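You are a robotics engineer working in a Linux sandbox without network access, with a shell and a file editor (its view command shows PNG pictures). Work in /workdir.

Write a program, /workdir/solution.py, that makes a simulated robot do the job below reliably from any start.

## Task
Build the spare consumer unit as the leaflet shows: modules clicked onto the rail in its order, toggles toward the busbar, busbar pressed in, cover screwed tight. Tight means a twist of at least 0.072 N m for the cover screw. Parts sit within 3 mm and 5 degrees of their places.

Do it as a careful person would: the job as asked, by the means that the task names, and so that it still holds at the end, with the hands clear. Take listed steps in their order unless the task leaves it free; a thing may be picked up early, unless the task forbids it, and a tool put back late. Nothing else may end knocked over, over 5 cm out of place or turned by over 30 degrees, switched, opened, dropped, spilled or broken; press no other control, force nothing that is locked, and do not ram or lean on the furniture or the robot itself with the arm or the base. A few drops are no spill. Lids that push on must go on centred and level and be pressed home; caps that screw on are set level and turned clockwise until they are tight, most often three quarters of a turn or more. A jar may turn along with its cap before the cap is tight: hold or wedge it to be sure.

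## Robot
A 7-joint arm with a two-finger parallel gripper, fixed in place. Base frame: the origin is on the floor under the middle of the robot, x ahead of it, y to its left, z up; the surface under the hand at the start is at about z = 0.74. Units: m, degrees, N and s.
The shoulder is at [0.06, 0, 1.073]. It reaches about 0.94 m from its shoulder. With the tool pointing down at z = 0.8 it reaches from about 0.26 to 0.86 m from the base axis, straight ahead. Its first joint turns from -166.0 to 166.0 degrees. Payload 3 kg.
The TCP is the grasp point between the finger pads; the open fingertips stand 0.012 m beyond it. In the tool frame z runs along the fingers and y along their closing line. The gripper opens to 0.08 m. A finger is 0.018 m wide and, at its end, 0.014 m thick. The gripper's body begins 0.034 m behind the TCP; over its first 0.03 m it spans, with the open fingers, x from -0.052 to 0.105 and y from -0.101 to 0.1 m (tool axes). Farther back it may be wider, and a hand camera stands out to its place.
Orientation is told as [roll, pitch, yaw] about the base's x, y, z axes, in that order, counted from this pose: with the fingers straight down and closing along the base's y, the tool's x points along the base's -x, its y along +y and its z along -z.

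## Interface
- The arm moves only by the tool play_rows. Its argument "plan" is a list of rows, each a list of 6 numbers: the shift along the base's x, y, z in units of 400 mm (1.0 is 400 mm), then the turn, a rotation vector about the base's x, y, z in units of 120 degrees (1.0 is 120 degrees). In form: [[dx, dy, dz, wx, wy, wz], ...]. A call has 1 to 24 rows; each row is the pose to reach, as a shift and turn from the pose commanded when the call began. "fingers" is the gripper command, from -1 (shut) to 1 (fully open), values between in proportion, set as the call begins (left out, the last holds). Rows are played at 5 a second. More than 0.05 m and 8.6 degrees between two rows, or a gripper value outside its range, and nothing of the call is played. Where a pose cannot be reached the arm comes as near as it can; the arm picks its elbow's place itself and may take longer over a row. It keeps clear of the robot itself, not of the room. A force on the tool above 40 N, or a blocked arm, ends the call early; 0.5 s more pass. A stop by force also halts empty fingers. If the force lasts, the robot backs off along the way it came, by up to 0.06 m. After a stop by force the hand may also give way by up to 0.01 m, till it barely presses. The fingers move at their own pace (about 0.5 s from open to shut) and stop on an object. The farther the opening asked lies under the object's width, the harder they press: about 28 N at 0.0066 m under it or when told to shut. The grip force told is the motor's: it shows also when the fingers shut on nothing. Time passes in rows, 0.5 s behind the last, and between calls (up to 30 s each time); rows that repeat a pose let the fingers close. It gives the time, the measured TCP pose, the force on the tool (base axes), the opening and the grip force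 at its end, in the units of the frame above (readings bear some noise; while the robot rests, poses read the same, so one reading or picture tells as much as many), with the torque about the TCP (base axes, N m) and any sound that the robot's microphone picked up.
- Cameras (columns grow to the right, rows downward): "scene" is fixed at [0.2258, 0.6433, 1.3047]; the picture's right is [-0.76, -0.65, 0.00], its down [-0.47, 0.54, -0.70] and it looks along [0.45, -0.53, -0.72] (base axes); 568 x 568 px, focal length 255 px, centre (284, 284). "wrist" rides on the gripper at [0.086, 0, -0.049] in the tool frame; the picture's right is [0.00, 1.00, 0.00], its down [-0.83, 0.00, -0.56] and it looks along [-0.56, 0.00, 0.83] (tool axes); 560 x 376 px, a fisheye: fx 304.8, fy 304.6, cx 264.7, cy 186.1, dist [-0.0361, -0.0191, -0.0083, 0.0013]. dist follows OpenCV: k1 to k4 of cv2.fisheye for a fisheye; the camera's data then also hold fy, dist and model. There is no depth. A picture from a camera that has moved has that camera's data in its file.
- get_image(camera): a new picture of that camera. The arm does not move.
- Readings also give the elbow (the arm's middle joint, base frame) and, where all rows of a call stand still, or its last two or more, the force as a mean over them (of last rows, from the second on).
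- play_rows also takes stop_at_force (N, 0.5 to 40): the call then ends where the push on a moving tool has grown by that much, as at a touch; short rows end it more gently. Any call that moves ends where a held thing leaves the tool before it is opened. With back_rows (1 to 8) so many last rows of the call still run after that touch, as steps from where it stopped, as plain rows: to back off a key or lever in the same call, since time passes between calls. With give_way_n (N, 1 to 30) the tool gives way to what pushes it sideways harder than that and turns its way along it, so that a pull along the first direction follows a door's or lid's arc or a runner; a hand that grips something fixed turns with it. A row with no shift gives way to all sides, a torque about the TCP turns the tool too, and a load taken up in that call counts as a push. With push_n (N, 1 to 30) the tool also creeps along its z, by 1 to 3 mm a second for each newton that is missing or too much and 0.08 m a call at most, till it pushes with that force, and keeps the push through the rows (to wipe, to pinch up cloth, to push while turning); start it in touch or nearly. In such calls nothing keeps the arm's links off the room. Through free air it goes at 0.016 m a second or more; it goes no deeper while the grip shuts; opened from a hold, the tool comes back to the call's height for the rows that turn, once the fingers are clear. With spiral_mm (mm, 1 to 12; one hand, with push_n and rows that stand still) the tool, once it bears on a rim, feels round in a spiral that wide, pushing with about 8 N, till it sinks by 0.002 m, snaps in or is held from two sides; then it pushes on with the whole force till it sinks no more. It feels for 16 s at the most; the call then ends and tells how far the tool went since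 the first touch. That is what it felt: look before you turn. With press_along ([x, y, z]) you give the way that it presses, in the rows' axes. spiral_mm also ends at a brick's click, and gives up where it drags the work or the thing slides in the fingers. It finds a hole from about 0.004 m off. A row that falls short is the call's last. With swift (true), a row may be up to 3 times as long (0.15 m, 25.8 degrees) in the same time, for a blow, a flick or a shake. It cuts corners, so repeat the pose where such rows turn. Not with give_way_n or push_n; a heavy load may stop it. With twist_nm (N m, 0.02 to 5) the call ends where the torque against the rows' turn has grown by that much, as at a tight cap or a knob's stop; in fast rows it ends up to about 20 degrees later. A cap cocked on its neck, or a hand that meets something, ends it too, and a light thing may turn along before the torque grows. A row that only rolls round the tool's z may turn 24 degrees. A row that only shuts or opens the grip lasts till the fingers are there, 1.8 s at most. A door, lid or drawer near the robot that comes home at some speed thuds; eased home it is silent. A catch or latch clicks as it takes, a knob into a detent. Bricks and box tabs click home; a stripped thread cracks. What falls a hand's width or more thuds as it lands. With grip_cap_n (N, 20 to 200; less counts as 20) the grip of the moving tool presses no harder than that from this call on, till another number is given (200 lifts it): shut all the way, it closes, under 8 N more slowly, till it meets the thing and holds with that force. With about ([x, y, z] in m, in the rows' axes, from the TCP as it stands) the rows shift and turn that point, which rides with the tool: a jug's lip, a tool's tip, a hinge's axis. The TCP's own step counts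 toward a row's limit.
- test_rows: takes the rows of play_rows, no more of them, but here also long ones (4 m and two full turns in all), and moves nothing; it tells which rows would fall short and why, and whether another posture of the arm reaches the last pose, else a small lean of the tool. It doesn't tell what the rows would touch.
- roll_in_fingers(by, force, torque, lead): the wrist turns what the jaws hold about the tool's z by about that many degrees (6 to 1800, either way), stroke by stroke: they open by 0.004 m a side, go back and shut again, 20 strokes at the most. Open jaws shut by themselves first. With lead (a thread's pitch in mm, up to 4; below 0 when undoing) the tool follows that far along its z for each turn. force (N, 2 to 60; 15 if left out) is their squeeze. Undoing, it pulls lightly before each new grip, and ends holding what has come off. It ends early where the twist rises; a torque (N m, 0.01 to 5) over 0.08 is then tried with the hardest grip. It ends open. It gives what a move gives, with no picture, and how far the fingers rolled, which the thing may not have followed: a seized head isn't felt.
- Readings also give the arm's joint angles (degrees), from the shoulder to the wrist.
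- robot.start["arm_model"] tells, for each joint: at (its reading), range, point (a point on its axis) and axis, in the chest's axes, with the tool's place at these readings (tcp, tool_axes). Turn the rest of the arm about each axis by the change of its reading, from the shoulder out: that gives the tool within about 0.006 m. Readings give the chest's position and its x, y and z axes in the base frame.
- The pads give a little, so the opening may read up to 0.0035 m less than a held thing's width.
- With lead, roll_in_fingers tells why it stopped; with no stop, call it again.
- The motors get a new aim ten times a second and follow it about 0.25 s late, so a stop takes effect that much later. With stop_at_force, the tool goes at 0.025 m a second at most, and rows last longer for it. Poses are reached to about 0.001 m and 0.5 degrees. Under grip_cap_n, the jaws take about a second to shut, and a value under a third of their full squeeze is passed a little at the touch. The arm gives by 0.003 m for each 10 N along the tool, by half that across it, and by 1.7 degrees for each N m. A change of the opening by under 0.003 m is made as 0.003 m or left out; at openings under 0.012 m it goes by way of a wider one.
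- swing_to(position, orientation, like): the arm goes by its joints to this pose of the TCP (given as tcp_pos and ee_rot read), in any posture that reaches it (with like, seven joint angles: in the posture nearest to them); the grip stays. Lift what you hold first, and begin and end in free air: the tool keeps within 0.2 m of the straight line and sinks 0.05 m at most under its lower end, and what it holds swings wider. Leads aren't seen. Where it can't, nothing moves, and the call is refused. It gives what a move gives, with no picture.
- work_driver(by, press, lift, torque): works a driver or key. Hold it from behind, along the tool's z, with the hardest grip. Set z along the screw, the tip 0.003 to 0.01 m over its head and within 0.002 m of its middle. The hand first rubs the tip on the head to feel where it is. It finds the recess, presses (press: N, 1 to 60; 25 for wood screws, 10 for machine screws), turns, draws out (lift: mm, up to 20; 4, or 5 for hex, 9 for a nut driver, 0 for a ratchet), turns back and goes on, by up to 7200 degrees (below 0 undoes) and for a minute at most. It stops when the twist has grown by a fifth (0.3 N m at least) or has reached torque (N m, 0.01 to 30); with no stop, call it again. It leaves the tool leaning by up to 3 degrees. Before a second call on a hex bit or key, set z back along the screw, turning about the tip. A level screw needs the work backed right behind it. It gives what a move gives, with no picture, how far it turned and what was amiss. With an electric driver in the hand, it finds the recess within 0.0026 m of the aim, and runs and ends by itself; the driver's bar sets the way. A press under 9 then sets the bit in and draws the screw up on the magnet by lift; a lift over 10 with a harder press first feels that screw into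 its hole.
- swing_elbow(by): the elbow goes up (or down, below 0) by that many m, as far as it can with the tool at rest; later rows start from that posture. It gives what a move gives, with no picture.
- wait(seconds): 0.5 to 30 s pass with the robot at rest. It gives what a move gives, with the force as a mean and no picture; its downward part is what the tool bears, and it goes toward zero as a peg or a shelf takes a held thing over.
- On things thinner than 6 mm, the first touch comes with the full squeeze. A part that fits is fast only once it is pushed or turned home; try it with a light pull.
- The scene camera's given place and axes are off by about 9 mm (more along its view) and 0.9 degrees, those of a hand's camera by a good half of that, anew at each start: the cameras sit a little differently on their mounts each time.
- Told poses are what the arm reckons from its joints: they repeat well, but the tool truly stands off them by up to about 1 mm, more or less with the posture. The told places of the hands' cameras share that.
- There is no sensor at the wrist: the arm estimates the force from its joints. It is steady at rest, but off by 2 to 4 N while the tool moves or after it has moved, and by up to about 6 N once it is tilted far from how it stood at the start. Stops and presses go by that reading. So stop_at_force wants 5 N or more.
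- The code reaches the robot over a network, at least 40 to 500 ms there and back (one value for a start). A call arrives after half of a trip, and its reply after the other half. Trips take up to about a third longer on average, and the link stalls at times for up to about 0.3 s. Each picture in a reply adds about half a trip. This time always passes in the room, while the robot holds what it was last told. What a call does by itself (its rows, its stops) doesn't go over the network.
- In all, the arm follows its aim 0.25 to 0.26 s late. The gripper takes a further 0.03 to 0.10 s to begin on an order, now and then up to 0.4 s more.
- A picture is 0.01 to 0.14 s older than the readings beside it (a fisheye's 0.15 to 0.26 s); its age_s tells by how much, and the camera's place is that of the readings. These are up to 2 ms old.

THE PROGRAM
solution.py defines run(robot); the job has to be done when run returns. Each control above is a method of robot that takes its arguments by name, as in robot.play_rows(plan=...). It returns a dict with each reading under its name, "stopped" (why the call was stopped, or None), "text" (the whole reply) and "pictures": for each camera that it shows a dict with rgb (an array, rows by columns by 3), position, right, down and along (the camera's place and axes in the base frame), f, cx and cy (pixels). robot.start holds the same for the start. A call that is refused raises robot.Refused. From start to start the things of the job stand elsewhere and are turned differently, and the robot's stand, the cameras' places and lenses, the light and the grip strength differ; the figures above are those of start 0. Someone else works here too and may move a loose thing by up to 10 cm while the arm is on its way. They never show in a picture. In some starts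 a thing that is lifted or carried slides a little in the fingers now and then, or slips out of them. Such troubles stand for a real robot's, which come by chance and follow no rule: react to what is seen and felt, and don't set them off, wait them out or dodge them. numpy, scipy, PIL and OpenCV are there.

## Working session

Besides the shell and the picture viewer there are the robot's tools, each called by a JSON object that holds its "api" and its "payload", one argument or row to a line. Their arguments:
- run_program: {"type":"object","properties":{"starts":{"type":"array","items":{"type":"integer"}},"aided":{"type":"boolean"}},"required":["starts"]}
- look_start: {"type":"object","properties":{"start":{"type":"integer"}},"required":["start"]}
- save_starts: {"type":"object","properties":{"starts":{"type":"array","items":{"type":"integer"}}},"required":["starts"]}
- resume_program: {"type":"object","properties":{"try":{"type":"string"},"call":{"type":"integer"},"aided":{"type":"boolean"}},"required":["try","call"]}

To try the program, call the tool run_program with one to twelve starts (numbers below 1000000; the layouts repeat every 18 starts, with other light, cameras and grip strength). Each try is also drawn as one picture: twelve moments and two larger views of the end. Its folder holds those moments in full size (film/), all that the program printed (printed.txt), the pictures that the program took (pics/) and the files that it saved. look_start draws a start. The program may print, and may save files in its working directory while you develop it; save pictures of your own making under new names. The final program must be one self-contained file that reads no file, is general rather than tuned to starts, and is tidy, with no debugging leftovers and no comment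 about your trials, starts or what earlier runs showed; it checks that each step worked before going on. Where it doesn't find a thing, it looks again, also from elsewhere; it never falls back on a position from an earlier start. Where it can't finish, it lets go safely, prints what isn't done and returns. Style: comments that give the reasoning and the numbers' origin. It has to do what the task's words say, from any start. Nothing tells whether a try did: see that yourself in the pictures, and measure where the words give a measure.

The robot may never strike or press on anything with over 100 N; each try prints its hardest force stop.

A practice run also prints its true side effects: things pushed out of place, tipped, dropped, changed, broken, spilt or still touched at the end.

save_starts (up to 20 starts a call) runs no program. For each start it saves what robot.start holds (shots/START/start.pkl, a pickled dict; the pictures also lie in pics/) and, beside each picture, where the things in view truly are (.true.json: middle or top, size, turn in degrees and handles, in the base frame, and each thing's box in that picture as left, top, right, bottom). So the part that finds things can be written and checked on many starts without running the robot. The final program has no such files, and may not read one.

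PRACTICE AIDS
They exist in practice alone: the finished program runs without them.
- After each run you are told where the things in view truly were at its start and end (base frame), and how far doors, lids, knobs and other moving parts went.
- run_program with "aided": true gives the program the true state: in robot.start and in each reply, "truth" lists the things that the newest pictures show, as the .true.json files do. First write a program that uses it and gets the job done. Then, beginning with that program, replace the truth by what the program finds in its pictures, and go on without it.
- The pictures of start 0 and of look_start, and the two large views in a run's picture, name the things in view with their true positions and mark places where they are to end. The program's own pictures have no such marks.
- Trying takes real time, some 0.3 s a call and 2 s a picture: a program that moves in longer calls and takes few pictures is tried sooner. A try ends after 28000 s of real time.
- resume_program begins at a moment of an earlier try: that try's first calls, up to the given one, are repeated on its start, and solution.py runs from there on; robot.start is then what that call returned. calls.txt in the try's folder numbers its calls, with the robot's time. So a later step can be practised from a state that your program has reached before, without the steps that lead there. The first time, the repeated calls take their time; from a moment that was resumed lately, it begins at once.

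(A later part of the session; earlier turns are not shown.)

```bash
cd /workdir; cat src/d_find.py
```

```text
# ---------------------------------------------------------------------------- finding things

def blobs(mask, smallest):
    count, labels, stats, _ = cv2.connectedComponentsWithStats(np.uint8(mask))
    return [np.argwhere(labels == k)[:, ::-1] for k in range(1, count) if stats[k, 4] >= smallest]


def find_base(view):
    """The unit's base in one picture, or None. Its green and its blue terminal strip lie
    108 mm apart, which makes a guess of each such pair; the edges then decide."""
    board_top = 0.74 - BENCH  # the task gives the bench's height roughly
    spots = {paint: [view.on_level(b, board_top + 0.014).mean(0) for b in blobs(view.paints[paint] > 127, 25)]
             for paint in ("green", "blue")}
    best, best_share = None, 0.45
    for green, blue in itertools.product(spots["green"], spots["blue"]):
        if abs(np.linalg.norm(green - blue) - 0.108) > 0.025:
            continue
        for skew in (0, -5, 5):
            base = Thing("base", BASE, pose((*(green + blue)[:2] / 2, board_top))
                         @ turn(Z, bearing(green - blue) - 90 + skew) @ shift(x=-0.056))
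            slide(base, [view], (), grid(0.021, 0.0015))
            share = fit([base], [view], reaches=(5, 4, 3, 2, 1.5), give=LEVEL)
            if share > best_share and view.sees(carry(base.pose, BASE.edges)).mean() > 0.6:
                best, best_share = base, share
    return best


def colour_match(thing, views, others):
    """How well the pictures show the thing's paints. Each paint counts alike, so that a
    small toggle of the wrong colour spoils the match."""
    found = {}
    for view in views:
        points, paints = view.faces(thing, others)
        for paint in set(paints) & set(view.paints):
            pixels = view.project(points[paints == paint])
            found.setdefault(paint, []).extend(view.paint(paint, pixels))
    means = [np.mean(values) for values in found.values()]
    return float(np.exp(np.log(np.add(means, 0.01)).mean())) if means else 0.0


def best_views(thing, views, others, count):
    """The views that show the most of the thing, from nearest."""
    def worth(view):
        seen = view.sees(carry(thing.pose, thing.shape.skin[::5]), others).mean()
        return seen ** 2 / np.linalg.norm(view.pose[:3, 3] - thing.middle) ** 2
    return sorted(views, key=worth, reverse=True)[:count]


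def lowered(shape, rotation):
    """The shape, turned so, as it rests on level ground with its middle over the origin."""
    x, y, _ = carry(rotation, shape.middle)
    return shift(-x, -y, -carry(rotation, shape.edges)[:, 2].min()) @ rotation


def ground_under(point, frame):
    """The height of the board or of the bench at a point, in the board frame."""
    local = carry(inverse(frame), point)
    return np.where((local[..., :2] > BOARD.low[:2]).all(-1) & (local[..., :2] < BOARD.high[:2]).all(-1), 0.0, BENCH)


def level_cells(area, cell):
    return np.stack(np.meshgrid(np.arange(*area[:2], cell), np.arange(*area[2:], cell), [0.0], indexing="ij"), -1)[:, :, 0]


class Plan:
    """The pictures thrown onto level planes over a part of the board frame. On the plane
    of a thing's top face all of them agree about its paint; elsewhere they smear."""

    def __init__(self, views, frame, area, cell, hiders=()):
        self.views, self.frame, self.cell, self.hiders = views, frame, cell, hiders
        self.cells = level_cells(area, cell)
        self.cells[..., 2] = ground_under(carry(frame, self.cells), frame)
        self.sights = {}

    def level(self, paint, height):
        if height not in self.sights:
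            points = carry(self.frame, self.cells.reshape(-1, 3) + height * Z)
            self.sights[height] = []
            for view in self.views:
                steepness = unit(view.pose[:3, 3] - points)[:, 2]
                seen = np.flatnonzero(view.sees(points, self.hiders))
                self.sights[height].append((view, np.int32(seen), np.float32(view.project(points[seen])),
                                            np.float16(steepness[seen] ** 4)))
        total, weights = np.zeros((2, self.cells[..., 0].size), np.float32)
        for view, seen, pixels, weight in self.sights[height]:
            total[seen] += weight * view.paint(paint, pixels)
            weights[seen] += weight
        return (total / (weights + 0.05)).reshape(self.cells.shape[:2])

    def guesses(self, shape, rest, taken, count):
        """The likeliest poses for a shape that rests so: where its top faces are filled
        with their paints and the rim around them is not."""
        spots = grid(shape.radius + 3 * self.cell, self.cell)
        size = int(np.sqrt(len(spots)))
        eye = Z * 20.0  # far enough for the rays to be parallel
        rays = unit(spots - eye)
        depth = shape.depth(carry(inverse(rest), eye), rays @ rest[:3, :3])
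        tops = eye + rays * (np.minimum(depth, 21)[:, None] + 0.05 * MM)
        paints = shape.paint_at(carry(inverse(rest), tops))
        heights = np.round(tops[:, 2] / (4 * self.cell)) * 4 * self.cell
        layers = []
        for paint, height in sorted(set(zip(paints, heights))):
            face = np.float32((paints == paint) & (heights == height)).reshape(size, size)
            if paint in self.views[0].paints and face.sum() > 3:
                rim = cv2.dilate(face, np.ones((5, 5))) * (paints != paint).reshape(size, size)
                layers.append(((face / face.sum() - 0.7 * rim / max(rim.sum(), 1)), np.sqrt(face.sum()),
                               self.level(paint, height)))
        yaws = np.arange(0, 360, 10)
        merit = np.zeros((len(yaws), *self.cells.shape[:2]), np.float32)
        for k, yaw in enumerate(yaws):
            spin = cv2.getRotationMatrix2D((size // 2, size // 2), float(yaw), 1)
            for kernel, weight, level in layers:
                merit[k] += weight * cv2.filter2D(level, -1, cv2.warpAffine(kernel, spin, (size, size)),
                                                  borderType=cv2.BORDER_CONSTANT)
        merit /= sum(weight for _, weight, _ in layers)
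        merit[:, taken] = -1
        found = []
        for _ in range(count):
            k, i, j = np.unravel_index(merit.argmax(), merit.shape)
            found.append((merit[k, i, j], self.frame @ pose(self.cells[i, j]) @ turn(Z, yaws[k]) @ rest))
            near = np.linalg.norm(self.cells - self.cells[i, j], axis=2) < 0.6 * shape.radius
            merit[(np.abs(wrap(yaws - yaws[k])) <= 40)[:, None, None] & near] = -1
        return found


def soak(thing, views, others):
    """Moves a thing until its faces lie within the patches of their paints. That is
    coarser than fitting edges, but draws it in from much further off."""
    probes = np.diag([0.0005] * 3 + [0.01] * 3)
    for _ in range(2):
        parts = []
        for view in views:
            points, paints = view.faces(thing, others)
            parts += [(view, view.distances(paint), carry(inverse(thing.pose), points[paints == paint][::3]))
                      for paint in set(paints) & set(view.paints)]
        if not parts:
            return

        def misses(step):
            where = nudged(thing.pose, step, thing.middle)
            return np.concatenate([v.sample(far, v.project(carry(where, p))) for v, far, p in parts])

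        for _ in range(6):
            miss = misses(np.zeros(6))
            slope = np.stack([misses(p) - misses(-p) for p in probes], 1) / 2
            weighted = slope.T / (1 + miss / 3)
            step = np.linalg.solve(weighted @ slope + 0.05 * np.eye(6), -weighted @ miss)
            thing.pose = nudged(thing.pose, 1.5 * probes @ step, thing.middle)


def measure(thing, views, others, frame):
    """Fits a thing that is about in place. It is taken to lie flat on the ground unless
    another pose fits clearly better. Gives a merit: 0.3 to 0.8 for a true fit."""
    views = best_views(thing, views, others, 5)
    reaches = (6, 4, 3, 2, 1.5)
    if thing.shape.round:
        thing.pose = unrolled(thing.pose)
    local = inverse(frame) @ thing.pose
    spot = pose((*carry(local, thing.shape.middle)[:2], ground_under(thing.middle, frame)))

    def weigh(trial, give):
        share = fit([trial], views, others, reaches, give)
        points = carry(trial.pose, trial.shape.skin)
        sunk = carry(inverse(frame), points)[:, 2] - ground_under(points, frame) < -3 * MM
        return share * colour_match(trial, views, others) * (sunk.mean() < 0.02)

    merit = weigh(thing, FREE)
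    for rotation in thing.shape.rests:
        spin = local[:3, :3] @ rotation[:3, :3].T
        if spin[2, 2] > 0.94:
            flat = thing.placed(frame @ spot @ turn(Z, bearing(spin[:, 0])) @ lowered(thing.shape, rotation))
            flat_merit = weigh(flat, RESTING)
            points = carry(flat.pose, flat.shape.skin)
            nothing_to_lean_on = np.ptp(ground_under(points, frame)) == 0 and all(
                o.shape.distance(carry(inverse(o.pose), points[points[:, 2] > points[:, 2].min() + 2 * MM])).min() > 1.5 * MM
                for o in others if np.linalg.norm(o.middle - flat.middle) < o.shape.radius + flat.shape.radius)
            if flat_merit > (0.6 if nothing_to_lean_on else 0.9) * merit:
                thing.pose, merit = flat.pose, flat_merit
    return merit


def overlap(thing, others):
    """Whether a thing would reach more than about 3 mm into any of the others."""
    def enters(a, b):
        core = a.shape.skin[::3] - 2 * MM * a.shape.normals[::3]
        return b.shape.distance(carry(inverse(b.pose) @ a.pose, core)).min() < -1.5 * MM

    return any(np.linalg.norm(o.middle - thing.middle) < o.shape.radius + thing.shape.radius
               and (enters(thing, o) or enters(o, thing)) for o in others)


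def find(thing, plan, others):
    """The best fit of a thing among a plan's guesses: (merit, pose)."""
    taken = Relief(others, plan.frame).under(plan.cells) > 20 * MM
    guesses = [g for rotation in thing.shape.rests
               for g in plan.guesses(thing.shape, lowered(thing.shape, rotation), taken, 8)]
    guesses = [thing.placed(where) for _, where in sorted(guesses, key=lambda g: -g[0])]
    raised = [o for o in others if o.shape is not BOARD]
    guesses = list(itertools.islice((g for g in guesses if not overlap(g, raised)), 6))
    fits = [(0.0, None)]

    def weigh(guess):
        merit = measure(guess, plan.views, others, plan.frame)
        fits.append((merit * (not overlap(guess, others)), guess.pose))

    for guess in guesses:
        guess = guess.placed(guess.pose)
        slide(guess, best_views(guess, plan.views, others, 4), others, grid(0.008, 0.001))
        weigh(guess)
    if max(merit for merit, _ in fits) < 0.4:  # it may lean on something
        for guess, roll in itertools.product(guesses[:3], (0, -45, 45, -90, 90)):
            length = guess.pose[:3, np.argmax(thing.shape.high - thing.shape.low)]
            guess = guess.placed(nudged(guess.pose, np.r_[0, 0, 0, np.radians(roll) * length], guess.middle))
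            soak(guess, best_views(guess, plan.views, others, 5), others)
            weigh(guess)
    return max(fits, key=lambda f: f[0])


def find_leaflet(views, others, frame):
    """The leaflet leans back on its stand behind the board; the hand has to keep off it."""
    best = (0.0, None)
    views = best_views(Thing("leaflet", LEAFLET, frame @ shift(x=0.15) @ LEAFLET.rests[0]), views, others, 4)
    shifts = grid(1, 1 / 15, 0.04 * frame[:3, 0], 0.045 * frame[:3, 1])
    for yaw, y in itertools.product(range(-8, 9, 4), (-0.09, 0, 0.09)):
        leaflet = Thing("leaflet", LEAFLET, frame @ shift(0.145, y, BENCH) @ turn(Z, yaw) @ LEAFLET.rests[0])
        slide(leaflet, views, others, shifts)
        share = fit([leaflet], views, others, (10, 6, 4, 2, 1.5), RESTING)
        best = max(best, (share * colour_match(leaflet, views, others), leaflet.pose), key=lambda f: f[0])
    return best


def find_specks(views, things, ground, area):
    """Spots where a screw may lie, the likeliest first: small hollows in the pictures' tone."""
    cells = level_cells(area, 1.5 * MM)
    cells[..., 2] = ground.under(cells) + 4 * MM
    points, on_cover = carry(ground.frame, cells), cells[..., 2] > COVER_TOP
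    total, weights = np.zeros((2, *cells.shape[:2]), np.float32)
    for view in views:
        seen = view.sees(points.reshape(-1, 3), things).reshape(total.shape)
        seen, pixels = cv2.erode(np.uint8(seen), disc(3)) > 0, view.project(points)
        tone = np.where(on_cover, *(view.sample(view.tone(on_white), pixels) for on_white in (True, False)))
        tone = cv2.GaussianBlur(tone, (0, 0), 0.8)
        filled = cv2.dilate(np.where(seen, tone, np.float32(-9)), disc(11))
        filled = cv2.erode(np.where(seen, filled, np.float32(9)), disc(11))
        toward = view.pose[:3, 3] - points
        weight = seen * (0.25 * toward[..., 2] / (toward ** 2).sum(-1)) ** 2
        total += weight * np.sqrt(view.paint("steel", pixels) * np.clip((filled - tone) / 0.2, 0, 1))
        weights += weight
    merit = cv2.GaussianBlur((total / (weights + 0.15)) ** 2, (0, 0), 1.5)
    specks = []
    while merit.max() > 0.25 and len(specks) < 8:
        specks.append(points[np.unravel_index(merit.argmax(), merit.shape)])
        merit[np.linalg.norm(points - specks[-1], axis=2) < 0.015] = 0
    return specks



class CloseUps:
    """What a few pictures from near show round a point where a screw may lie. A screw's edges
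    are lost among its glints, so its silhouette is matched to what stands out from the ground."""

    SIZE = 120  # pixels

    def __init__(self, views, point, relief):
        self.views, self.point, self.relief = views, point, relief
        self.corners = [np.round(view.project(point)) - self.SIZE // 2 for view in views]
        pixels = np.stack(np.meshgrid(*[np.arange(self.SIZE)] * 2), -1)
        on_cover = relief.under(carry(inverse(relief.frame), point)) > COVER_TOP
        tones = [view.sample(view.tone(on_cover), pixels + corner) for view, corner in zip(views, self.corners)]
        self.patches = [np.clip((cv2.morphologyEx(tone, cv2.MORPH_CLOSE, disc(31)) - tone - 0.03) / 0.15, 0, 1)
                        for tone in tones]

    def silhouette(self, k, points):
        """The head's and the shank's outlines in view k, as blurred as the picture is."""
        fine = np.zeros((3 * self.SIZE,) * 2, np.uint8)
        for part in np.split(self.views[k].project(points) - self.corners[k], 2):
            cv2.fillConvexPoly(fine, cv2.convexHull(np.int32((3 * part + 1) * 16)), 255, shift=4)
        return cv2.GaussianBlur(cv2.resize(fine, None, fx=1 / 3, fy=1 / 3, interpolation=cv2.INTER_AREA) / np.float32(255), (0, 0), 1.2)

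    def merit(self, where, first=0):
        """The silhouette's mean correlation with the pictures; what is sunk in a hole is hidden."""
        points = carry(inverse(self.relief.frame) @ where, SCREW_RINGS)
        if where[2, 2] > 0.99:
            points[:, 2] = np.maximum(points[:, 2], self.relief.under(points))
        merits = []
        for k in range(len(self.views))[first:]:
            shown = self.silhouette(k, carry(self.relief.frame, points))
            near = cv2.dilate(np.uint8(shown > 0.01), disc(5)) > 0
            a, b = (m[near] - m[near].mean() for m in (shown, self.patches[k])) if near.any() else np.zeros((2, 1))
            merits.append(a @ b / np.sqrt((a @ a) * (b @ b + 0.02 * len(b)) + 1e-9))
        return float(np.mean(merits))

    def guess(self, rotations, heights):
        """The best of the rotations, with the screw's middle near the point at one of the heights."""
        spots = (self.point * (1, 1, 0) + grid(0.013, 0.0007) + np.outer(heights, Z)[:, None]).reshape(-1, 3)
        pixels = [view.project(spots) - corner for view, corner in zip(self.views, self.corners)]
        best = (-np.inf, None)
        for rotation in rotations:
            centred, total = rotation @ pose(-SCREW.middle), 0
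            for k, view in enumerate(self.views):
                inside = self.silhouette(k, carry(centred, SCREW_RINGS) + self.point)
                kernel = inside - 0.5 * (cv2.dilate(inside, disc(7)) - inside)
                kernel = kernel[20:-20, 20:-20]
                total += view.sample(cv2.filter2D(self.patches[k] - 0.35, -1, kernel), pixels[k])
            best = max(best, (total.max(), pose(spots[total.argmax()]) @ centred), key=lambda b: b[0])
        return best[1]

    def polish(self, where, free, first=0):
        """Moves a pose in those of its six ways that are free: (merit, pose)."""
        ways = np.diag([MM] * 3 + [0.1] * 3)[list(free)]

        def moved(x):
            return nudged(where, x @ ways, carry(where, SCREW.middle))

        result = minimize(lambda x: -self.merit(moved(x), first), np.zeros(len(ways)), method="Nelder-Mead",
                          options=dict(initial_simplex=np.eye(len(ways) + 1, len(ways), -1), xatol=0.05, fatol=0.002))
        return -result.fun, moved(result.x)

    def screw(self):
        """(merit, pose) of a screw that lies flat, leans on a step or stands in its block. A
        true one has a merit over 0.7. Its x axis is level."""
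        frame = self.relief.frame
        levels = frame[2, 3] + np.unique(self.relief.under(carry(inverse(frame), self.point) + grid(0.014, 0.002)))
        yaws = [turn(Z, yaw) for yaw in range(0, 360, 12)]
        lying = carry(lowered(SCREW, SCREW.rests[0]), SCREW.middle)[2]
        fits = [self.polish(self.guess([yaw @ SCREW.rests[0] for yaw in yaws], levels + lying), (0, 1, 5))]
        for tilts in ((20, 40, 60), (105, 125, 150)) if len(levels) > 1 else ():  # head up, tip up
            leaning = [yaw @ turn(X, tilt) for yaw in yaws[::2] for tilt in tilts]
            merit, where = self.polish(self.guess(leaning, np.arange(levels[0] + 0.004, levels[0] + 0.016, 0.0015)), range(6))
            fits.append((merit - 0.04, where))
        for x, y, _, z in BOARD.holes:
            if np.linalg.norm(carry(frame, (x, y, z)) - self.point) < 0.02:
                fits.append(self.polish(frame @ shift(x, y, z + 4 * MM), (0, 1)))
        merit, where = max(fits, key=lambda f: f[0])
        # The newest picture was taken in the posture that is to grip, and shares its error.
        where = self.polish(where, (0, 1), first=-1)[1]
        return merit, unrolled(where) if where[2, 2] < 0.99 else where
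```

```bash
cd /workdir; cat src/e_plan.py
```

```text
# ---------------------------------------------------------------------------- room for the hand

class Relief:
    """The height of the highest thing over each square mm of the board frame. What is
    clear of it can also come straight down to there and leave straight up."""

    CORNER, SIZE = np.array([-0.4, -0.75]), np.array([900, 1500])

    def __init__(self, things, frame):
        self.frame = frame
        heights = np.full(self.SIZE, BENCH, np.float32)
        boxes = [carry(inverse(frame) @ thing.pose, list(itertools.product(*hull)))
                 for thing in things for hull in thing.shape.hulls]
        for corners in sorted(boxes, key=lambda c: c[:, 2].max()):
            footprint = cv2.convexHull(np.int32((corners[:, :2] - self.CORNER)[:, ::-1] / MM * 16))
            cv2.fillConvexPoly(heights, footprint, float(corners[:, 2].max()), shift=4)
        self.widened = {0: heights}

    def widen(self, margin):
        if margin not in self.widened:
            self.widened[margin] = cv2.dilate(self.widened[0], disc(2 * margin + 1))
        return self.widened[margin]

    def under(self, points, margin=0):
        """The greatest height within a margin (mm) of each point of the board frame."""
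        cells = np.clip((points[..., :2] - self.CORNER) / MM + 0.5, 0, self.SIZE - 1).astype(np.int32)
        return self.widen(margin)[cells[..., 0], cells[..., 1]]

    def clearance(self, poses, points, margin):
        """For each pose: how high over all things a cloud of points stays that rides on it."""
        local = np.float32(inverse(self.frame) @ np.reshape(poses, (-1, 4, 4)))
        spots = np.float32(points) @ local[:, :3, :3].transpose(0, 2, 1) + local[:, None, :3, 3]
        return (spots[..., 2] - self.under(spots, margin)).min(1)


def swept(profile, ys, step):
    """Points round a profile in the tool's x and z, at each of the ys (mm)."""
    profile = np.array(profile, float)
    ring = np.vstack([np.linspace(a, b, int(np.ceil(np.linalg.norm(b - a) / step)), endpoint=False)
                      for a, b in zip(profile, np.roll(profile, -1, 0))])
    return np.array([(x, y, z) for x, z in ring for y in ys]) * MM


# The hand, from the task's figures: its tapered body, the camera's cube on its stalk, the
# box on the other side, and the wrist.
FINGERTIP = 12.3 * MM
HAND = np.vstack([
    swept([(-24, -34), (24, -34), (32, -70), (32, -104), (-32, -104), (-32, -70)], np.linspace(-101, 101, 27), 9),
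    swept([(70, -52), (84, -43), (100, -52), (107, -64), (100, -85), (30, -105), (30, -85)], np.linspace(-21, 21, 6), 9),
    swept([(-53, -45), (-28, -45), (-28, -104), (-53, -104)], np.linspace(-21, 21, 6), 9),
    swept([(-48, -104), (48, -104), (55, -260), (-55, -260)], np.linspace(-45, 45, 7), 16)])
FINGER = np.vstack([swept([(-9, 12.3), (9, 12.3), (9, -6), (-9, -6)], np.linspace(0, 14, 6), 3),
                    swept([(-10.5, -6), (10.5, -6), (10.5, -20), (-10.5, -20)], (0, 7, 14, 17, 20), 4),
                    swept([(-10.5, -20), (10.5, -20), (10.5, -36), (-10.5, -36)], (5, 12, 19, 23, 27), 4)])
# The forearm and the joints behind the wrist are taken as a row of balls.
BALL = 0.075 * unit(np.array(list(itertools.product((-1, -0.5, 0, 0.5, 1), (-1, -0.5, 0, 0.5, 1), (-1, -0.2)))))


def fingers(opening):
    one = FINGER + opening / 2 * Y
    return np.vstack([one, one * (1, -1, 1)])


def arm_ease(joints, relief, tools):
    """Joints.solve's ease, but -1 also where the forearm would meet something."""
    angles, ease = joints.solve(tools)
    points = carry(inverse(relief.frame), joints.forward(np.radians(angles))[2])
    elbow, wrist = points[:, 3], points[:, 5]
    balls = np.stack([wrist + (elbow - wrist) * part for part in (0, 0.2, 0.4)], 1)[:, :, None] + BALL
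    return np.where((balls[..., 2] > relief.under(balls, 15)).all((1, 2)), ease, -1.0)


# ---------------------------------------------------------------------------- grips

# tool: the tool's pose in the part's frame; room: how far each finger stands off before it
# shuts; cost: how much less sure the grip is than the part's best one; mounts: whether the
# part can be put in its place with it.
Grip = collections.namedtuple("Grip", "tool width room cost mounts")


def both_ways(at, down, closing, width, room, cost, mounts=False):
    """The two grips with the TCP at a point and the fingers along down (mm)."""
    return [Grip(pose(np.array(at) * MM, np.column_stack([np.cross(y, down), y, down])),
                 width * MM, room * MM, cost, mounts) for y in (closing, -closing)]


def sin_cos(degrees):
    return np.sin(np.radians(degrees)), np.cos(np.radians(degrees))


def module_grips(shape):
    """A module is longer than the jaws open, so it is mostly taken by the ends of its nose.
    Leaning fingers turn a lying module upright, or reach a far one."""
    half = float(shape.high[1] / MM)
    grips = []
    for lean in (0, 12, 24, 35, 45, 55, 65, 75, 90):
        s, c = sin_cos(lean)
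        height = 44.1 + 2 + 12.3 * c + 9 * s  # the finger's lowest corner clears the shoulder
        insets = [0] * (lean < 50) + [half] * (lean > 20) + [half - 8] * (lean > 20 and half > 12)
        for side, inset in itertools.product(BOTH if lean else (1,), insets):
            # The fingers are wider than a module, so they keep 2 mm away from its neighbour.
            grips += both_ways((0, -side * inset + 2 * (lean < 20), height), (0, side * s, -c), X, 44.8, 6,
                               0.3 * (inset == half), mounts=lean < 20)
    for lean in (0, -20, 20, -35, 35, -50, 50):  # by the nose's sides, to move it only
        s, c = sin_cos(lean)
        grips += both_ways((0, 0, 56), (s, 0, -c), Y, 2 * half, 5, 0.3)
    for side, lean in itertools.product(BOTH, (0, -20, 20)):  # lying, from notch to nose
        s, c = sin_cos(lean)
        grips += both_ways((4, -side * (half - 1), 36.6), (s, side * c, 0), Z, 62.8, 5, 0.5)
    return grips


def busbar_grips():
    """By the ends of its tab. The fingers' end faces just clear the bar, and when they lean,
    the ground that it lies on; a lean of about 45 degrees brings it from lying to upright."""
    grips = []
    for lean, side in itertools.product((0, 15, 35, 40, 45, 50, 65, 78, 90), BOTH):
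        s, c = sin_cos(lean)
        x = 3.5 - 9 * c if lean > 20 else 0
        z = 17.3 + (9 * s if x - 9 * c > -4.2 else (x + 4.2) * s / c)
        grips += both_ways((side * (x - 12.3 * s), 0, z + 12.3 * c), (side * s, 0, -c), Y, 27.8, 6, 0, mounts=lean < 55)
    # Lying, from its back to its prongs' tips, to move it only.
    for side, lean, y in itertools.product(BOTH, (0, -30, 30), (0, -27, 27, -45, 45)):
        s, c = sin_cos(lean)
        width = 16.8 if y else 25.8
        grips += both_ways((side * (3.5 - 12.3 * c - 9 * abs(s)), y - 12.3 * s, width / 2), (side * c, s, 0), Z,
                           width, 5, 1 + abs(y) / 40 + abs(lean) / 10)
    return grips


def cover_grips():
    return [grip for side, lean in itertools.product(BOTH, (0, -15, 15)) for s, c in [sin_cos(lean)]
            for grip in both_ways((46 * side, 0, 40.2 + 12.3 * c + 9 * abs(s)), (0, s, -c), X, 11.4, 8,
                                  abs(lean) / 10, mounts=True)]


def screw_grips():
    """By the head, which comes 2.5 mm inside the fingers' ends and as far inside their
    corners, so that leaning fingers reach it on the ground. Leaning by 50 degrees there, the
    most that the hand allows, they have to lean by 31 degrees to hold it upright."""
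    grips = both_ways((0, 0, 8.8), -Z, X, 8.4, 4, 0, mounts=True)
    for lean, x in itertools.product((31, 41, 56, 81, 106, 130, 155), (-6.2, 0, 6.2)):
        s, c = sin_cos(lean)
        grips += both_ways((0, x * c + 9.8 * s, -2 - x * s + 9.8 * c), (0, -s, -c), X, 8.4, 4,
                           0.5 * (lean > 31), mounts=lean < 45)
    s, c = sin_cos(81)
    for x in (-6, 0, 6):  # end to end, for one that lies along an edge
        grips += both_ways((x, 9.2 * s, -9 + 9.2 * c), (0, -s, -c), np.array([0, c, -s]), 18, 3.5, 1 + abs(x) / 6)
    return grips


def driver_grips():
    """By the handle, so near to its butt that this can swing in between the fingers."""
    return [grip for lean in (57, 72, 87) for s, c in [sin_cos(lean)]
            for grip in both_ways((0, s, 178 + c), (0, -s, -c), X, 32.5, 8, 0, mounts=lean < 60)]


class Part(Thing):
    """A loose thing with its grips and its place in the unit (base's frame). It is the same
    again when turned about its z by any of spins."""

    def __init__(self, name, shape, place, grips, spins=(0,)):
        super().__init__(name, shape)
        self.place, self.grips, self.spins = place, grips, spins
        self.mounted, self.failures = False, collections.Counter()
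        # True edge fits have merits from 0.35 up, false ones up to 0.1; the driver's shape is
        # rough. A screw's silhouette gives 0.7 or more, a stain on the bench up to 0.55.
        self.least_merit = 0.62 if shape is SCREW else 0.12 if shape is DRIVER else 0.2

    def spun(self, where):
        return [where @ turn(Z, spin) for spin in self.spins]


Move = collections.namedtuple("Move", "part start grip goal final cost")


class Planner:
    """Finds the cheapest way to bring a part to its place, by one grip or by way of
    free places on the bench where it is put down and taken anew."""

    def __init__(self, joints, part, others, frame):
        self.joints, self.part, self.frame = joints, part, frame
        self.relief = Relief(others, frame)

    def costs(self, poses):
        """For each of the part's poses and each grip: its cost, or infinity."""
        relief, grips = self.relief, self.part.grips
        tools = np.reshape(poses, (-1, 1, 4, 4)) @ np.array([grip.tool for grip in grips])
        tilt = np.degrees(np.arccos(np.clip(-tools[..., 2, 2], -1, 1)))
        costs = np.where((tilt < 76) & (np.abs(tools[..., 2, 1]) < 0.4), (tilt / 50) ** 2, np.inf)
        for k, grip in enumerate(grips):
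            tips = fingers(grip.width + 2 * grip.room)
            # Cloud, margin beside it (mm) and under it, and the cost of having less.
            for cloud, beside, below, cost in ((tips, 1, 0.2 * MM, np.inf), (HAND, 5, 1.5 * MM, np.inf),
                                               (tips, 5, 0, 1), (HAND, 15, 6 * MM, 1)):
                live = np.flatnonzero(np.isfinite(costs[:, k]))
                costs[live, k] += np.where(relief.clearance(tools[live, k], cloud, beside) > below, 0, cost)
            costs[:, k] += grip.cost + 2 * self.part.failures[id(grip)]
        live = np.isfinite(costs)
        if live.any():
            parts = np.array_split(tools[live], 1 + live.sum() // 1000)
            ease = np.concatenate([arm_ease(self.joints, relief, part) for part in parts])
            costs[live] += np.where(ease > 4, np.maximum(0, 20 - ease) ** 2 / 50, np.inf)
        return costs

    def free_places(self, keep_off=None):
        """Resting poses on the roomiest flat spots of board and bench that the arm reaches
        well, away from a point that is to be cleared."""
        relief, shape = self.relief, self.part.shape
        spots = grid(0.6, 0.01)
        x0, x1, y0, y1 = BENCH_TOP
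        inside = np.minimum.reduce([spots[:, 0] - x0, x1 - spots[:, 0], spots[:, 1] - y0, y1 - spots[:, 1]])
        reach = np.linalg.norm((carry(self.frame, spots) - self.joints.points[0])[:, :2], axis=1)
        spots = spots[(inside > 0.05) & (reach > 0.33) & (reach < 0.74)]
        if keep_off is not None:
            spots = spots[np.linalg.norm((carry(self.frame, spots) - keep_off)[:, :2], axis=1) > 0.17]
        spots[:, 2] = ground_under(carry(self.frame, spots), self.frame)
        # Roomy is far from the things that stand high, and from any step.
        cells = np.int32((spots[:, :2] - relief.CORNER) / MM).T
        heights = relief.widen(0)
        to_high, to_step = (cv2.distanceTransform(np.uint8(free), cv2.DIST_L2, 3)[cells[0], cells[1]] for free in
                            (heights < 25 * MM, relief.widen(1) == heights))
        roominess = np.where(to_step > 14, np.minimum(to_high, 130) + 2 * np.minimum(to_step, 50), -1)
        places = []
        for _ in range(16):
            best = roominess.argmax()
            if roominess[best] < 0:
                break
            roominess[np.linalg.norm(spots - spots[best], axis=1) < 0.06] = -1
            for rotation, yaw in itertools.product(shape.rests, range(0, 360, 30)):
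                place = pose(spots[best]) @ turn(Z, yaw) @ lowered(shape, rotation)
                points = carry(place, shape.skin[::2])
                level = spots[best, 2]
                if relief.under(points, 5).max() < level + MM and relief.under(points).min() > level - MM \
                        and points[:, 0].min() > x0 + 0.01 and np.abs(points[:, 1]).max() < y1 - 0.01:
                    places.append(self.frame @ place)
        return places

    def first_move(self, goals, stops=()):
        """The first move of the cheapest way to one of the goals, or None; without goals, it
        ends on one of the stops. Each putting down costs 3, each metre carried to it 2."""
        part = self.part
        starts, places = part.spun(part.pose), [*goals, *stops]
        taking = self.costs(starts)
        if not places or not np.isfinite(taking).any():
            return None
        costs = self.costs(places)
        costs[:len(goals), [not grip.mounts for grip in part.grips]] = np.inf
        away = np.array([np.linalg.norm(place[:3, 3] - starts[0][:3, 3]) for place in places])
        left = np.r_[np.zeros(len(goals)), np.full(len(stops), np.inf)]
        for _ in range(3):
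            by_grip = (costs + left[:, None]).min(0)
            left = np.minimum(left, (costs + by_grip).min(1) + 3 + 2 * away)
        if not goals:  # where it is easily taken again
            left = costs.min(1) + 2 * away
        total = taking.min(0) + costs + left[:, None]
        place, grip = np.unravel_index(total.argmin(), total.shape)
        if np.isfinite(total.min()):
            return Move(part, starts[taking[:, grip].argmin()], part.grips[grip], places[place],
                        bool(place < len(goals)), total.min())
        return None


def next_move(joints, part, goals, things, frame):
    """The next move that brings a part nearer to its goals: of the part itself, or else
    of one of the fewest loose neighbours without which there is room to take it."""
    def planner(mover, gone=()):
        return Planner(joints, mover, [t for t in things if t is not mover and t not in gone], frame)

    def best(planner):
        direct = planner.first_move(goals)
        if direct and direct.cost < 3.5:  # no way by a stop costs less
            return direct
        return planner.first_move(goals, planner.free_places(None if goals else part.middle))

    move = best(planner(part))
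    if move:
        return move
    near = sorted((t for t in things if t is not part and isinstance(t, Part) and not t.mounted),
                  key=lambda t: t.shape.distance(carry(inverse(t.pose), [part.middle]))[0])[:5]
    for gone in itertools.chain(*(itertools.combinations(near, count) for count in (1, 2, 3, 4))):
        if best(planner(part, gone)):
            for mover in map(planner, gone):
                move = mover.first_move((), mover.free_places(part.middle))
                if move:
                    return move
    raise Trouble(f"there is no way to take the {part.name}")
```

```bash
cd /workdir; cat src/f_bench.py
```

```text
# ---------------------------------------------------------------------------- the bench

# The leaflet's row from right to left, which is also the order of its steps: name, units
# of width, and the paints of nose and toggle.
ROW = [("main switch", 2, "white", "red"), ("safety switch", 2, "grey", "black"),
       ("green breaker", 1, "green", "black"), ("red breaker", 1, "red", "black"),
       *[("blue breaker", 1, "blue", "black")] * 2, *[("yellow breaker", 1, "yellow", "black")] * 2,
       ("blank module", 1, "black", None)]

# Views that cover the board and the bench beside it, from sides that see between the
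# modules: x and y of the target, distance, heading and dip.
SURVEY = [(-0.08, -0.36, 0.3, 0, 80), (-0.1, -0.18, 0.3, 0, 85), (-0.12, 0, 0.28, 0, 85),
          (-0.1, 0.16, 0.28, 0, 85), (-0.04, 0.3, 0.3, 0, 80), (-0.02, 0.38, 0.3, 40, 70),
          (0.03, 0.27, 0.27, 90, 65), (-0.16, 0.05, 0.25, 90, 70), (-0.16, -0.2, 0.25, -70, 70),
          (0.1, -0.3, 0.25, -70, 80), (0.16, -0.07, 0.35, 0, 50)]


class Bench:
    """What is known of the things on the bench, and the looking that finds it out."""

    def __init__(self, arm):
        self.arm, self.mount = arm, Mount()
        picture = arm.robot.start["pictures"]["wrist"]
        self.camera = inverse(arm.pose) @ View(picture, arm.pose, arm.opening, self.mount).told
        self.base, self.board = Thing("base", BASE), Thing("board", BOARD)
        self.leaflet = Thing("leaflet", LEAFLET)
        self.modules, edge = [], -5.5 * PITCH
        for name, units, nose, toggle in ROW:
            shape = module_shape(units, nose, toggle)
            self.modules.append(Part(name, shape, shift(0, edge + units * PITCH / 2, SEAT), module_grips(shape)))
            edge += units * PITCH
        self.busbar = Part("busbar", BUSBAR, shift(-0.0355, PITCH / 2, 0.0418), busbar_grips(), spins=(0, 180))
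        self.cover = Part("cover", COVER, shift(z=POST_TOP - 0.0337), cover_grips())
        # A screw is let go with its tip 5 mm into the cover.
        self.screws = [Part("cover screw", SCREW, shift(0, side * POST_Y, PLATE + 0.013), screw_grips(), range(0, 360, 15))
                       for side in BOTH]
        self.driver = Part("screwdriver", DRIVER, pose(CORNER + 0.012 * Y) @ turn(X, -57), driver_grips(), (0, 180))
        # Large and coloured things first: each that is found rules out guesses for the rest.
        self.loose = [self.cover, self.driver, *self.modules[2:8], *self.modules[:2], self.modules[8], self.busbar]
        self.held, self.in_hand = None, None

    def things(self, *but):
        """All that has a known place outside the hand."""
        return [t for t in (self.base, self.board, self.leaflet, *self.loose, *self.screws)
                if t.pose is not None and t is not self.held and t not in but]

    @property
    def frame(self):
        return self.board.pose if self.board.pose is not None else self.base.pose

    @property
    def heading(self):
        return bearing(self.frame[:3, 0])

    def ground(self):
        """What a screw may lie on."""
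        return Relief([self.board] + [self.cover] * self.cover.mounted, self.frame)

    def at(self, x=0.0, y=0.0, z=0.0):
        """A point of the board frame."""
        return carry(self.frame, (x, y, z))

    def cloud(self):
        """Points on all that rides on the tool."""
        load = [carry(self.in_hand, self.held.shape.skin[::2])] if self.held else []
        return np.vstack([HAND, fingers(self.arm.opening), *load])

    def travel(self, goal):
        """Goes to a pose by the lowest route that is clear and within reach. Low, because
        a thing that slips from the fingers should not fall far."""
        arm = self.arm
        if self.frame is None:
            return arm.move(*arm.route(goal, 0), step=0.045)
        relief, cloud = Relief(self.things(), self.frame), self.cloud()
        # What has not been found yet may stand as high as a module on its end.
        lowest = 0.12 if any(part.pose is None for part in self.loose) else 0.06
        # Only a goal near the gap in the last joint's range may be reached from either side.
        ways = (False, True)[:1 + (abs(arm.joints.roll_for(goal) - arm.joints.limits[6].mean()) > 150)]
        if abs(arm.reply["joint angles"][2]) > 50:  # the elbow has swung out
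            arm.call("swing_elbow", by=0.3)
        for other_way, height in itertools.product(ways, lowest + np.array([0, 3, 6, 9, 13, 18, 25]) / 100):
            route = arm.route(goal, self.frame[2, 3] + height, other_way)
            across = [route[0]] + [m for a, b in zip(route, route[1:-1]) for m in arm.line(a, b, 0.02)]
            if relief.clearance(across, cloud, 8).min() > 0.012 and arm.reaches(route):
                return arm.move(*route, step=0.03 if self.held else 0.045)
        raise NoWay("the arm has no clear way there")

    def snap(self):
        picture = self.arm.listen(self.arm.robot.get_image(camera="wrist"))["pictures"]["wrist"]
        return View(picture, self.arm.pose, self.arm.opening, self.mount)

    def tool_to_see(self, target, distance, yaw, dip):
        """The tool's pose from which the camera looks at the target along a heading,
        dipped by so many degrees under the horizontal."""
        own_dip = np.degrees(np.arcsin(self.camera[2, 2]))
        tool = tool_pose((0, 0, 0), yaw, dip - own_dip)
        camera = tool @ self.camera
        return pose(target - distance * camera[:3, 2] - camera[:3, 3]) @ tool

    def look(self, target, distance, yaw, dip, unhidden=False):
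        """A picture from as near to the asked side as the arm has room and reaches with ease,
        and if so asked, from where nothing hides the target."""
        wishes = sorted(itertools.product((0, -15, 15, -30, 30, -50, 50, -75, 75, -110, 110, -145, 145),
                                          (0, -8, -16, -24, -32), (0, 30, 70)),
                        key=lambda w: abs(w[0]) + 2 * abs(w[1]) + w[2])
        tools = np.array([self.tool_to_see(target, distance + far * MM, yaw + a, max(40, dip + b))
                          for a, b, far in wishes])
        if self.frame is None:
            ease = self.arm.joints.solve(tools)[1]
        else:
            relief = Relief(self.things(), self.frame)
            ease = np.where(relief.clearance(tools, self.cloud(), 15) > 0.015,
                            arm_ease(self.arm.joints, relief, tools), -1)
        if unhidden:
            sight = Relief(self.things(*self.screws), self.frame).clearance(
                tools @ self.camera, np.outer(np.arange(0.02, distance - 0.012, 0.003), Z), 4)
            ease = np.where(sight > 0, ease, np.minimum(ease, 2))
        for _ in range(4):
            best = np.argmax(np.minimum(ease, 10))
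            if ease[best] < 2:
                break
            try:
                self.travel(tools[best])
                return self.snap()
            except NoWay:
                ease[[abs(a - wishes[best][0]) < 25 for a, _, _ in wishes]] = -1
        raise NoWay("the arm has no room to look")

    def find_board(self):
        """Looks down from high up, first where the hand stands and then further round."""
        ahead = bearing(self.arm.pose[:3, 3])
        for swing in (0, 35, -35, -70, 70, -105, 105):
            azimuth = np.clip(ahead + swing, -120, 120)
            base = find_base(self.look(carry(turn(Z, azimuth), (0.6, 0, 0.75)), 0.42, azimuth, 72))
            if base:
                self.base.pose = base.pose
                return
        raise Trouble("the unit's base is nowhere to be seen")

    def calibrate(self):
        """The base is fixed, so views of it from all round tell both where it is and how
        the camera sits: turning the hand shows the offset across the tool, tilting it the
        offset along the tool. Each view differs little enough from the last to be matched."""
        sightings = []
        for yaw, dip, distance in ((0, 80, 0.27), (0, 48, 0.24), (45, 66, 0.24), (90, 56, 0.22),
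                                   (100, 88, 0.24), (150, 80, 0.25), (-60, 60, 0.24)):
            view = self.look(self.at(z=0.02), distance, self.heading + yaw, dip)
            # First the base alone is laid into the new picture; its edges found there
            # are then within the joint fit's reach.
            seen = self.base.placed(self.frame)
            slide(seen, [view], (), grid(0.012, 0.001, *view.pose[:3, :2].T))
            fit([seen], [view], reaches=(5, 4, 3, 2, 1.5))
            sightings.append((view, inverse(view.pose) @ seen.pose))
            self._solve_mount(sightings)
        views = [view for view, _ in sightings]
        if fit([self.base], views, reaches=(2, 1.5, 1.5), give=LEVEL, mount=self.mount) < 0.5:
            raise Trouble("the pictures of the base don't agree")
        # The base's lit faces tell how the camera renders white.
        whites = np.vstack([view.sample(view.rgb, view.project(points[paints == "white"]))
                            for view in views for points, paints in [view.faces(self.base, ())]])
        whites = whites[whites.max(1) < 248]
        self.mount.white = np.median(whites / whites[:, 1:2], 0) * np.percentile(whites[:, 1], 80)
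        return views

    def _solve_mount(self, sightings):
        corners = np.array(list(itertools.product(*zip(BASE.low, BASE.high))))

        def misses(x):
            self.mount.error = x[:6]
            self.base.pose = pose(x[6:9]) @ turn(Z, x[9])
            apart = [carry(view.pose @ seen, corners) - carry(self.frame, corners) for view, seen in sightings]
            return np.r_[np.ravel(apart) / MM, x[:6] / MOUNT_SPREAD]

        start = np.r_[self.mount.error, self.frame[:3, 3], self.heading]
        misses(least_squares(misses, start, loss="soft_l1", x_scale="jac").x)

    def survey(self):
        return [self.look(self.at(x, y), distance, self.heading + yaw, dip) for x, y, distance, yaw, dip in SURVEY]

    def get_to_know(self):
        """Finds the board, calibrates the camera and finds all that lies about."""
        self.board.pose = None
        self.find_board()
        close = self.calibrate()
        self.board.pose = self.base.pose
        views = self.survey()
        # The long board fixes the heading better than the base alone can.
        fit([self.base, self.board], close + views, reaches=(5, 4, 3, 2, 1.5, 1.5), give=LEVEL, mount=self.mount)
        self.leaflet.pose = find_leaflet(views, self.things(self.leaflet), self.frame)[1]
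        self.seek(views, (-0.28, 0.2, -0.52, 0.52))
        self.seek_screws(views + close, (-0.24, 0.16, -0.52, 0.52), self.screws)

    def align(self, view):
        """The base slides when it is pushed with 12 N, and the arm's reckoning is off by up to
        1 mm with its posture. So each part is aimed at the unit as its last picture shows it."""
        shown = self.cover if self.cover.mounted else self.base
        others = self.things(shown) + ([self.held.placed(view.tool @ self.in_hand)] if self.held else [])
        for reach in (0, 0.015, 0.11):
            trial = shown.placed(shown.pose)
            slide(trial, [view], others, grid(reach, max(MM, reach / 50)))
            if fit([trial], [view], others, (4, 3, 2, 1.5), RESTING) > 0.5:
                break
        else:
            raise Trouble("the unit isn't where it was")
        moved = trial.pose @ inverse(shown.pose)
        for thing in self.things():
            if thing is self.base or getattr(thing, "mounted", False):
                thing.pose = moved @ thing.pose

    def examine(self, point):
        """Looks from near at a point where a screw may lie: (merit, pose, views). Two views
        will do for one that clearly lies flat; which way up a leaning one is takes more."""
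        merit, where, views = 0.0, None, []
        for yaw, dip in ((0, 82), (75, 62), (-75, 62), (130, 70)):
            try:
                views.append(self.look(point, 0.14, bearing(point) + yaw, dip, unhidden=True))
            except NoWay:
                continue
            merit, where = CloseUps(views, point, self.ground()).screw()
            plain = abs(where[2, 2] - SCREW.rests[0][2, 2]) < 0.01 or where[2, 2] > 0.99
            if merit < min(0.6, 0.25 + 0.15 * len(views)) or len(views) > 1 and merit > 0.75 and plain:
                break
        return merit, where, views

    def seek_screws(self, views, area, screws):
        """Tries to find, by what these views show, those of the screws that have no known place."""
        for speck in find_specks(views, self.things(), self.ground(), area):
            missing = [screw for screw in screws if screw.pose is None]
            if missing and all(np.linalg.norm(s.middle - speck) > 0.015 for s in self.screws if s.pose is not None):
                merit, where, _ = self.examine(speck)
                if merit > missing[0].least_merit:
                    missing[0].pose = where

    def measure(self, part, views):
        """Measures a part anew that is about where it was; tells whether it is there."""
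        if part.shape is SCREW:
            merit, where = CloseUps(views, part.middle, self.ground()).screw()
        else:
            trial = part.placed(part.pose)
            merit, where = measure(trial, views, self.things(part), self.frame), trial.pose
        if merit > part.least_merit:
            part.pose = min(part.spun(where), key=lambda m: gap(m, part.pose)[1])
        return merit > part.least_merit

    def seek(self, views, area):
        """Tries to find in these views whatever has no known place."""
        plan = Plan(views, self.frame, area, 0.003)
        for part in self.loose:
            if part.pose is None:
                merit, where = find(part, plan, self.things())
                if merit > part.least_merit:
                    # The cover is to go on the way round that it lies.
                    backward = part is self.cover and where[:3, 0] @ self.frame[:3, 0] < 0
                    part.pose = where @ turn(Z, 180 * backward)

    def review(self, views):
        """Checks the loose things that the views show well; gives those that are gone."""
        gone = []
        for part in self.loose:
            if part.pose is None or part.mounted or part is self.held:
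                continue
            others = self.things(part)
            points = carry(part.pose, part.shape.skin[::3])
            if max(view.sees(points, others).mean() for view in views) > 0.7:
                trial = part.placed(part.pose)
                if measure(trial, views, others, self.frame) < part.least_merit:
                    gone.append(part)
                elif gap(trial.pose, part.pose)[0] > 2 * MM:
                    part.pose = trial.pose
        return gone

    def search(self, part, last_seen):
        """Looks for a part that isn't where it was: round that spot first, then everywhere."""
        part.pose = None
        x, y, _ = carry(inverse(self.frame), last_seen)
        for attempt in range(3):
            if attempt == 0:
                area = (x - 0.17, x + 0.17, y - 0.17, y + 0.17)
                views = [self.look(self.at(x + dx, y + dy), 0.28, self.heading + yaw, 78) for dx, dy, yaw in
                         ((-0.05, 0, 0), (0, -0.06, -60), (0.04, 0, 0), (0, 0.06, 70))]
            else:
                area = (-0.26, 0.3, -0.61, 0.61)
                views = self.survey() + [self.look(self.at(dx, 0.48 * side), 0.3, self.heading + 50 * side * attempt, 70)
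                                         for side in BOTH for dx in (-0.12, 0.08)]
            for other in self.review(views):
                other.pose = None
            self.seek(views, area)
            if part.shape is SCREW:
                self.seek_screws(views, area, [part])
            if part.pose is not None:
                return
        raise Trouble(f"the {part.name} is nowhere to be seen")

    def locate(self, part):
        """Makes sure of a part and its neighbours in fresh views, which it gives."""
        for _ in range(3):
            if part.pose is None:
                self.search(part, self.at())
            views = [self.look(part.middle, 0.23, bearing(part.middle), 72)]
            gone = self.review(views)
            if part.shape is SCREW and not gone:
                merit, where, views = self.examine(part.middle)
                if merit > part.least_merit:
                    part.pose = where
                else:
                    gone = [part]
            if not gone:
                return views
            for missed in gone:
                if missed.pose is not None:
                    self.search(missed, missed.middle)
        raise Trouble(f"the things round the {part.name} are unclear")
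```

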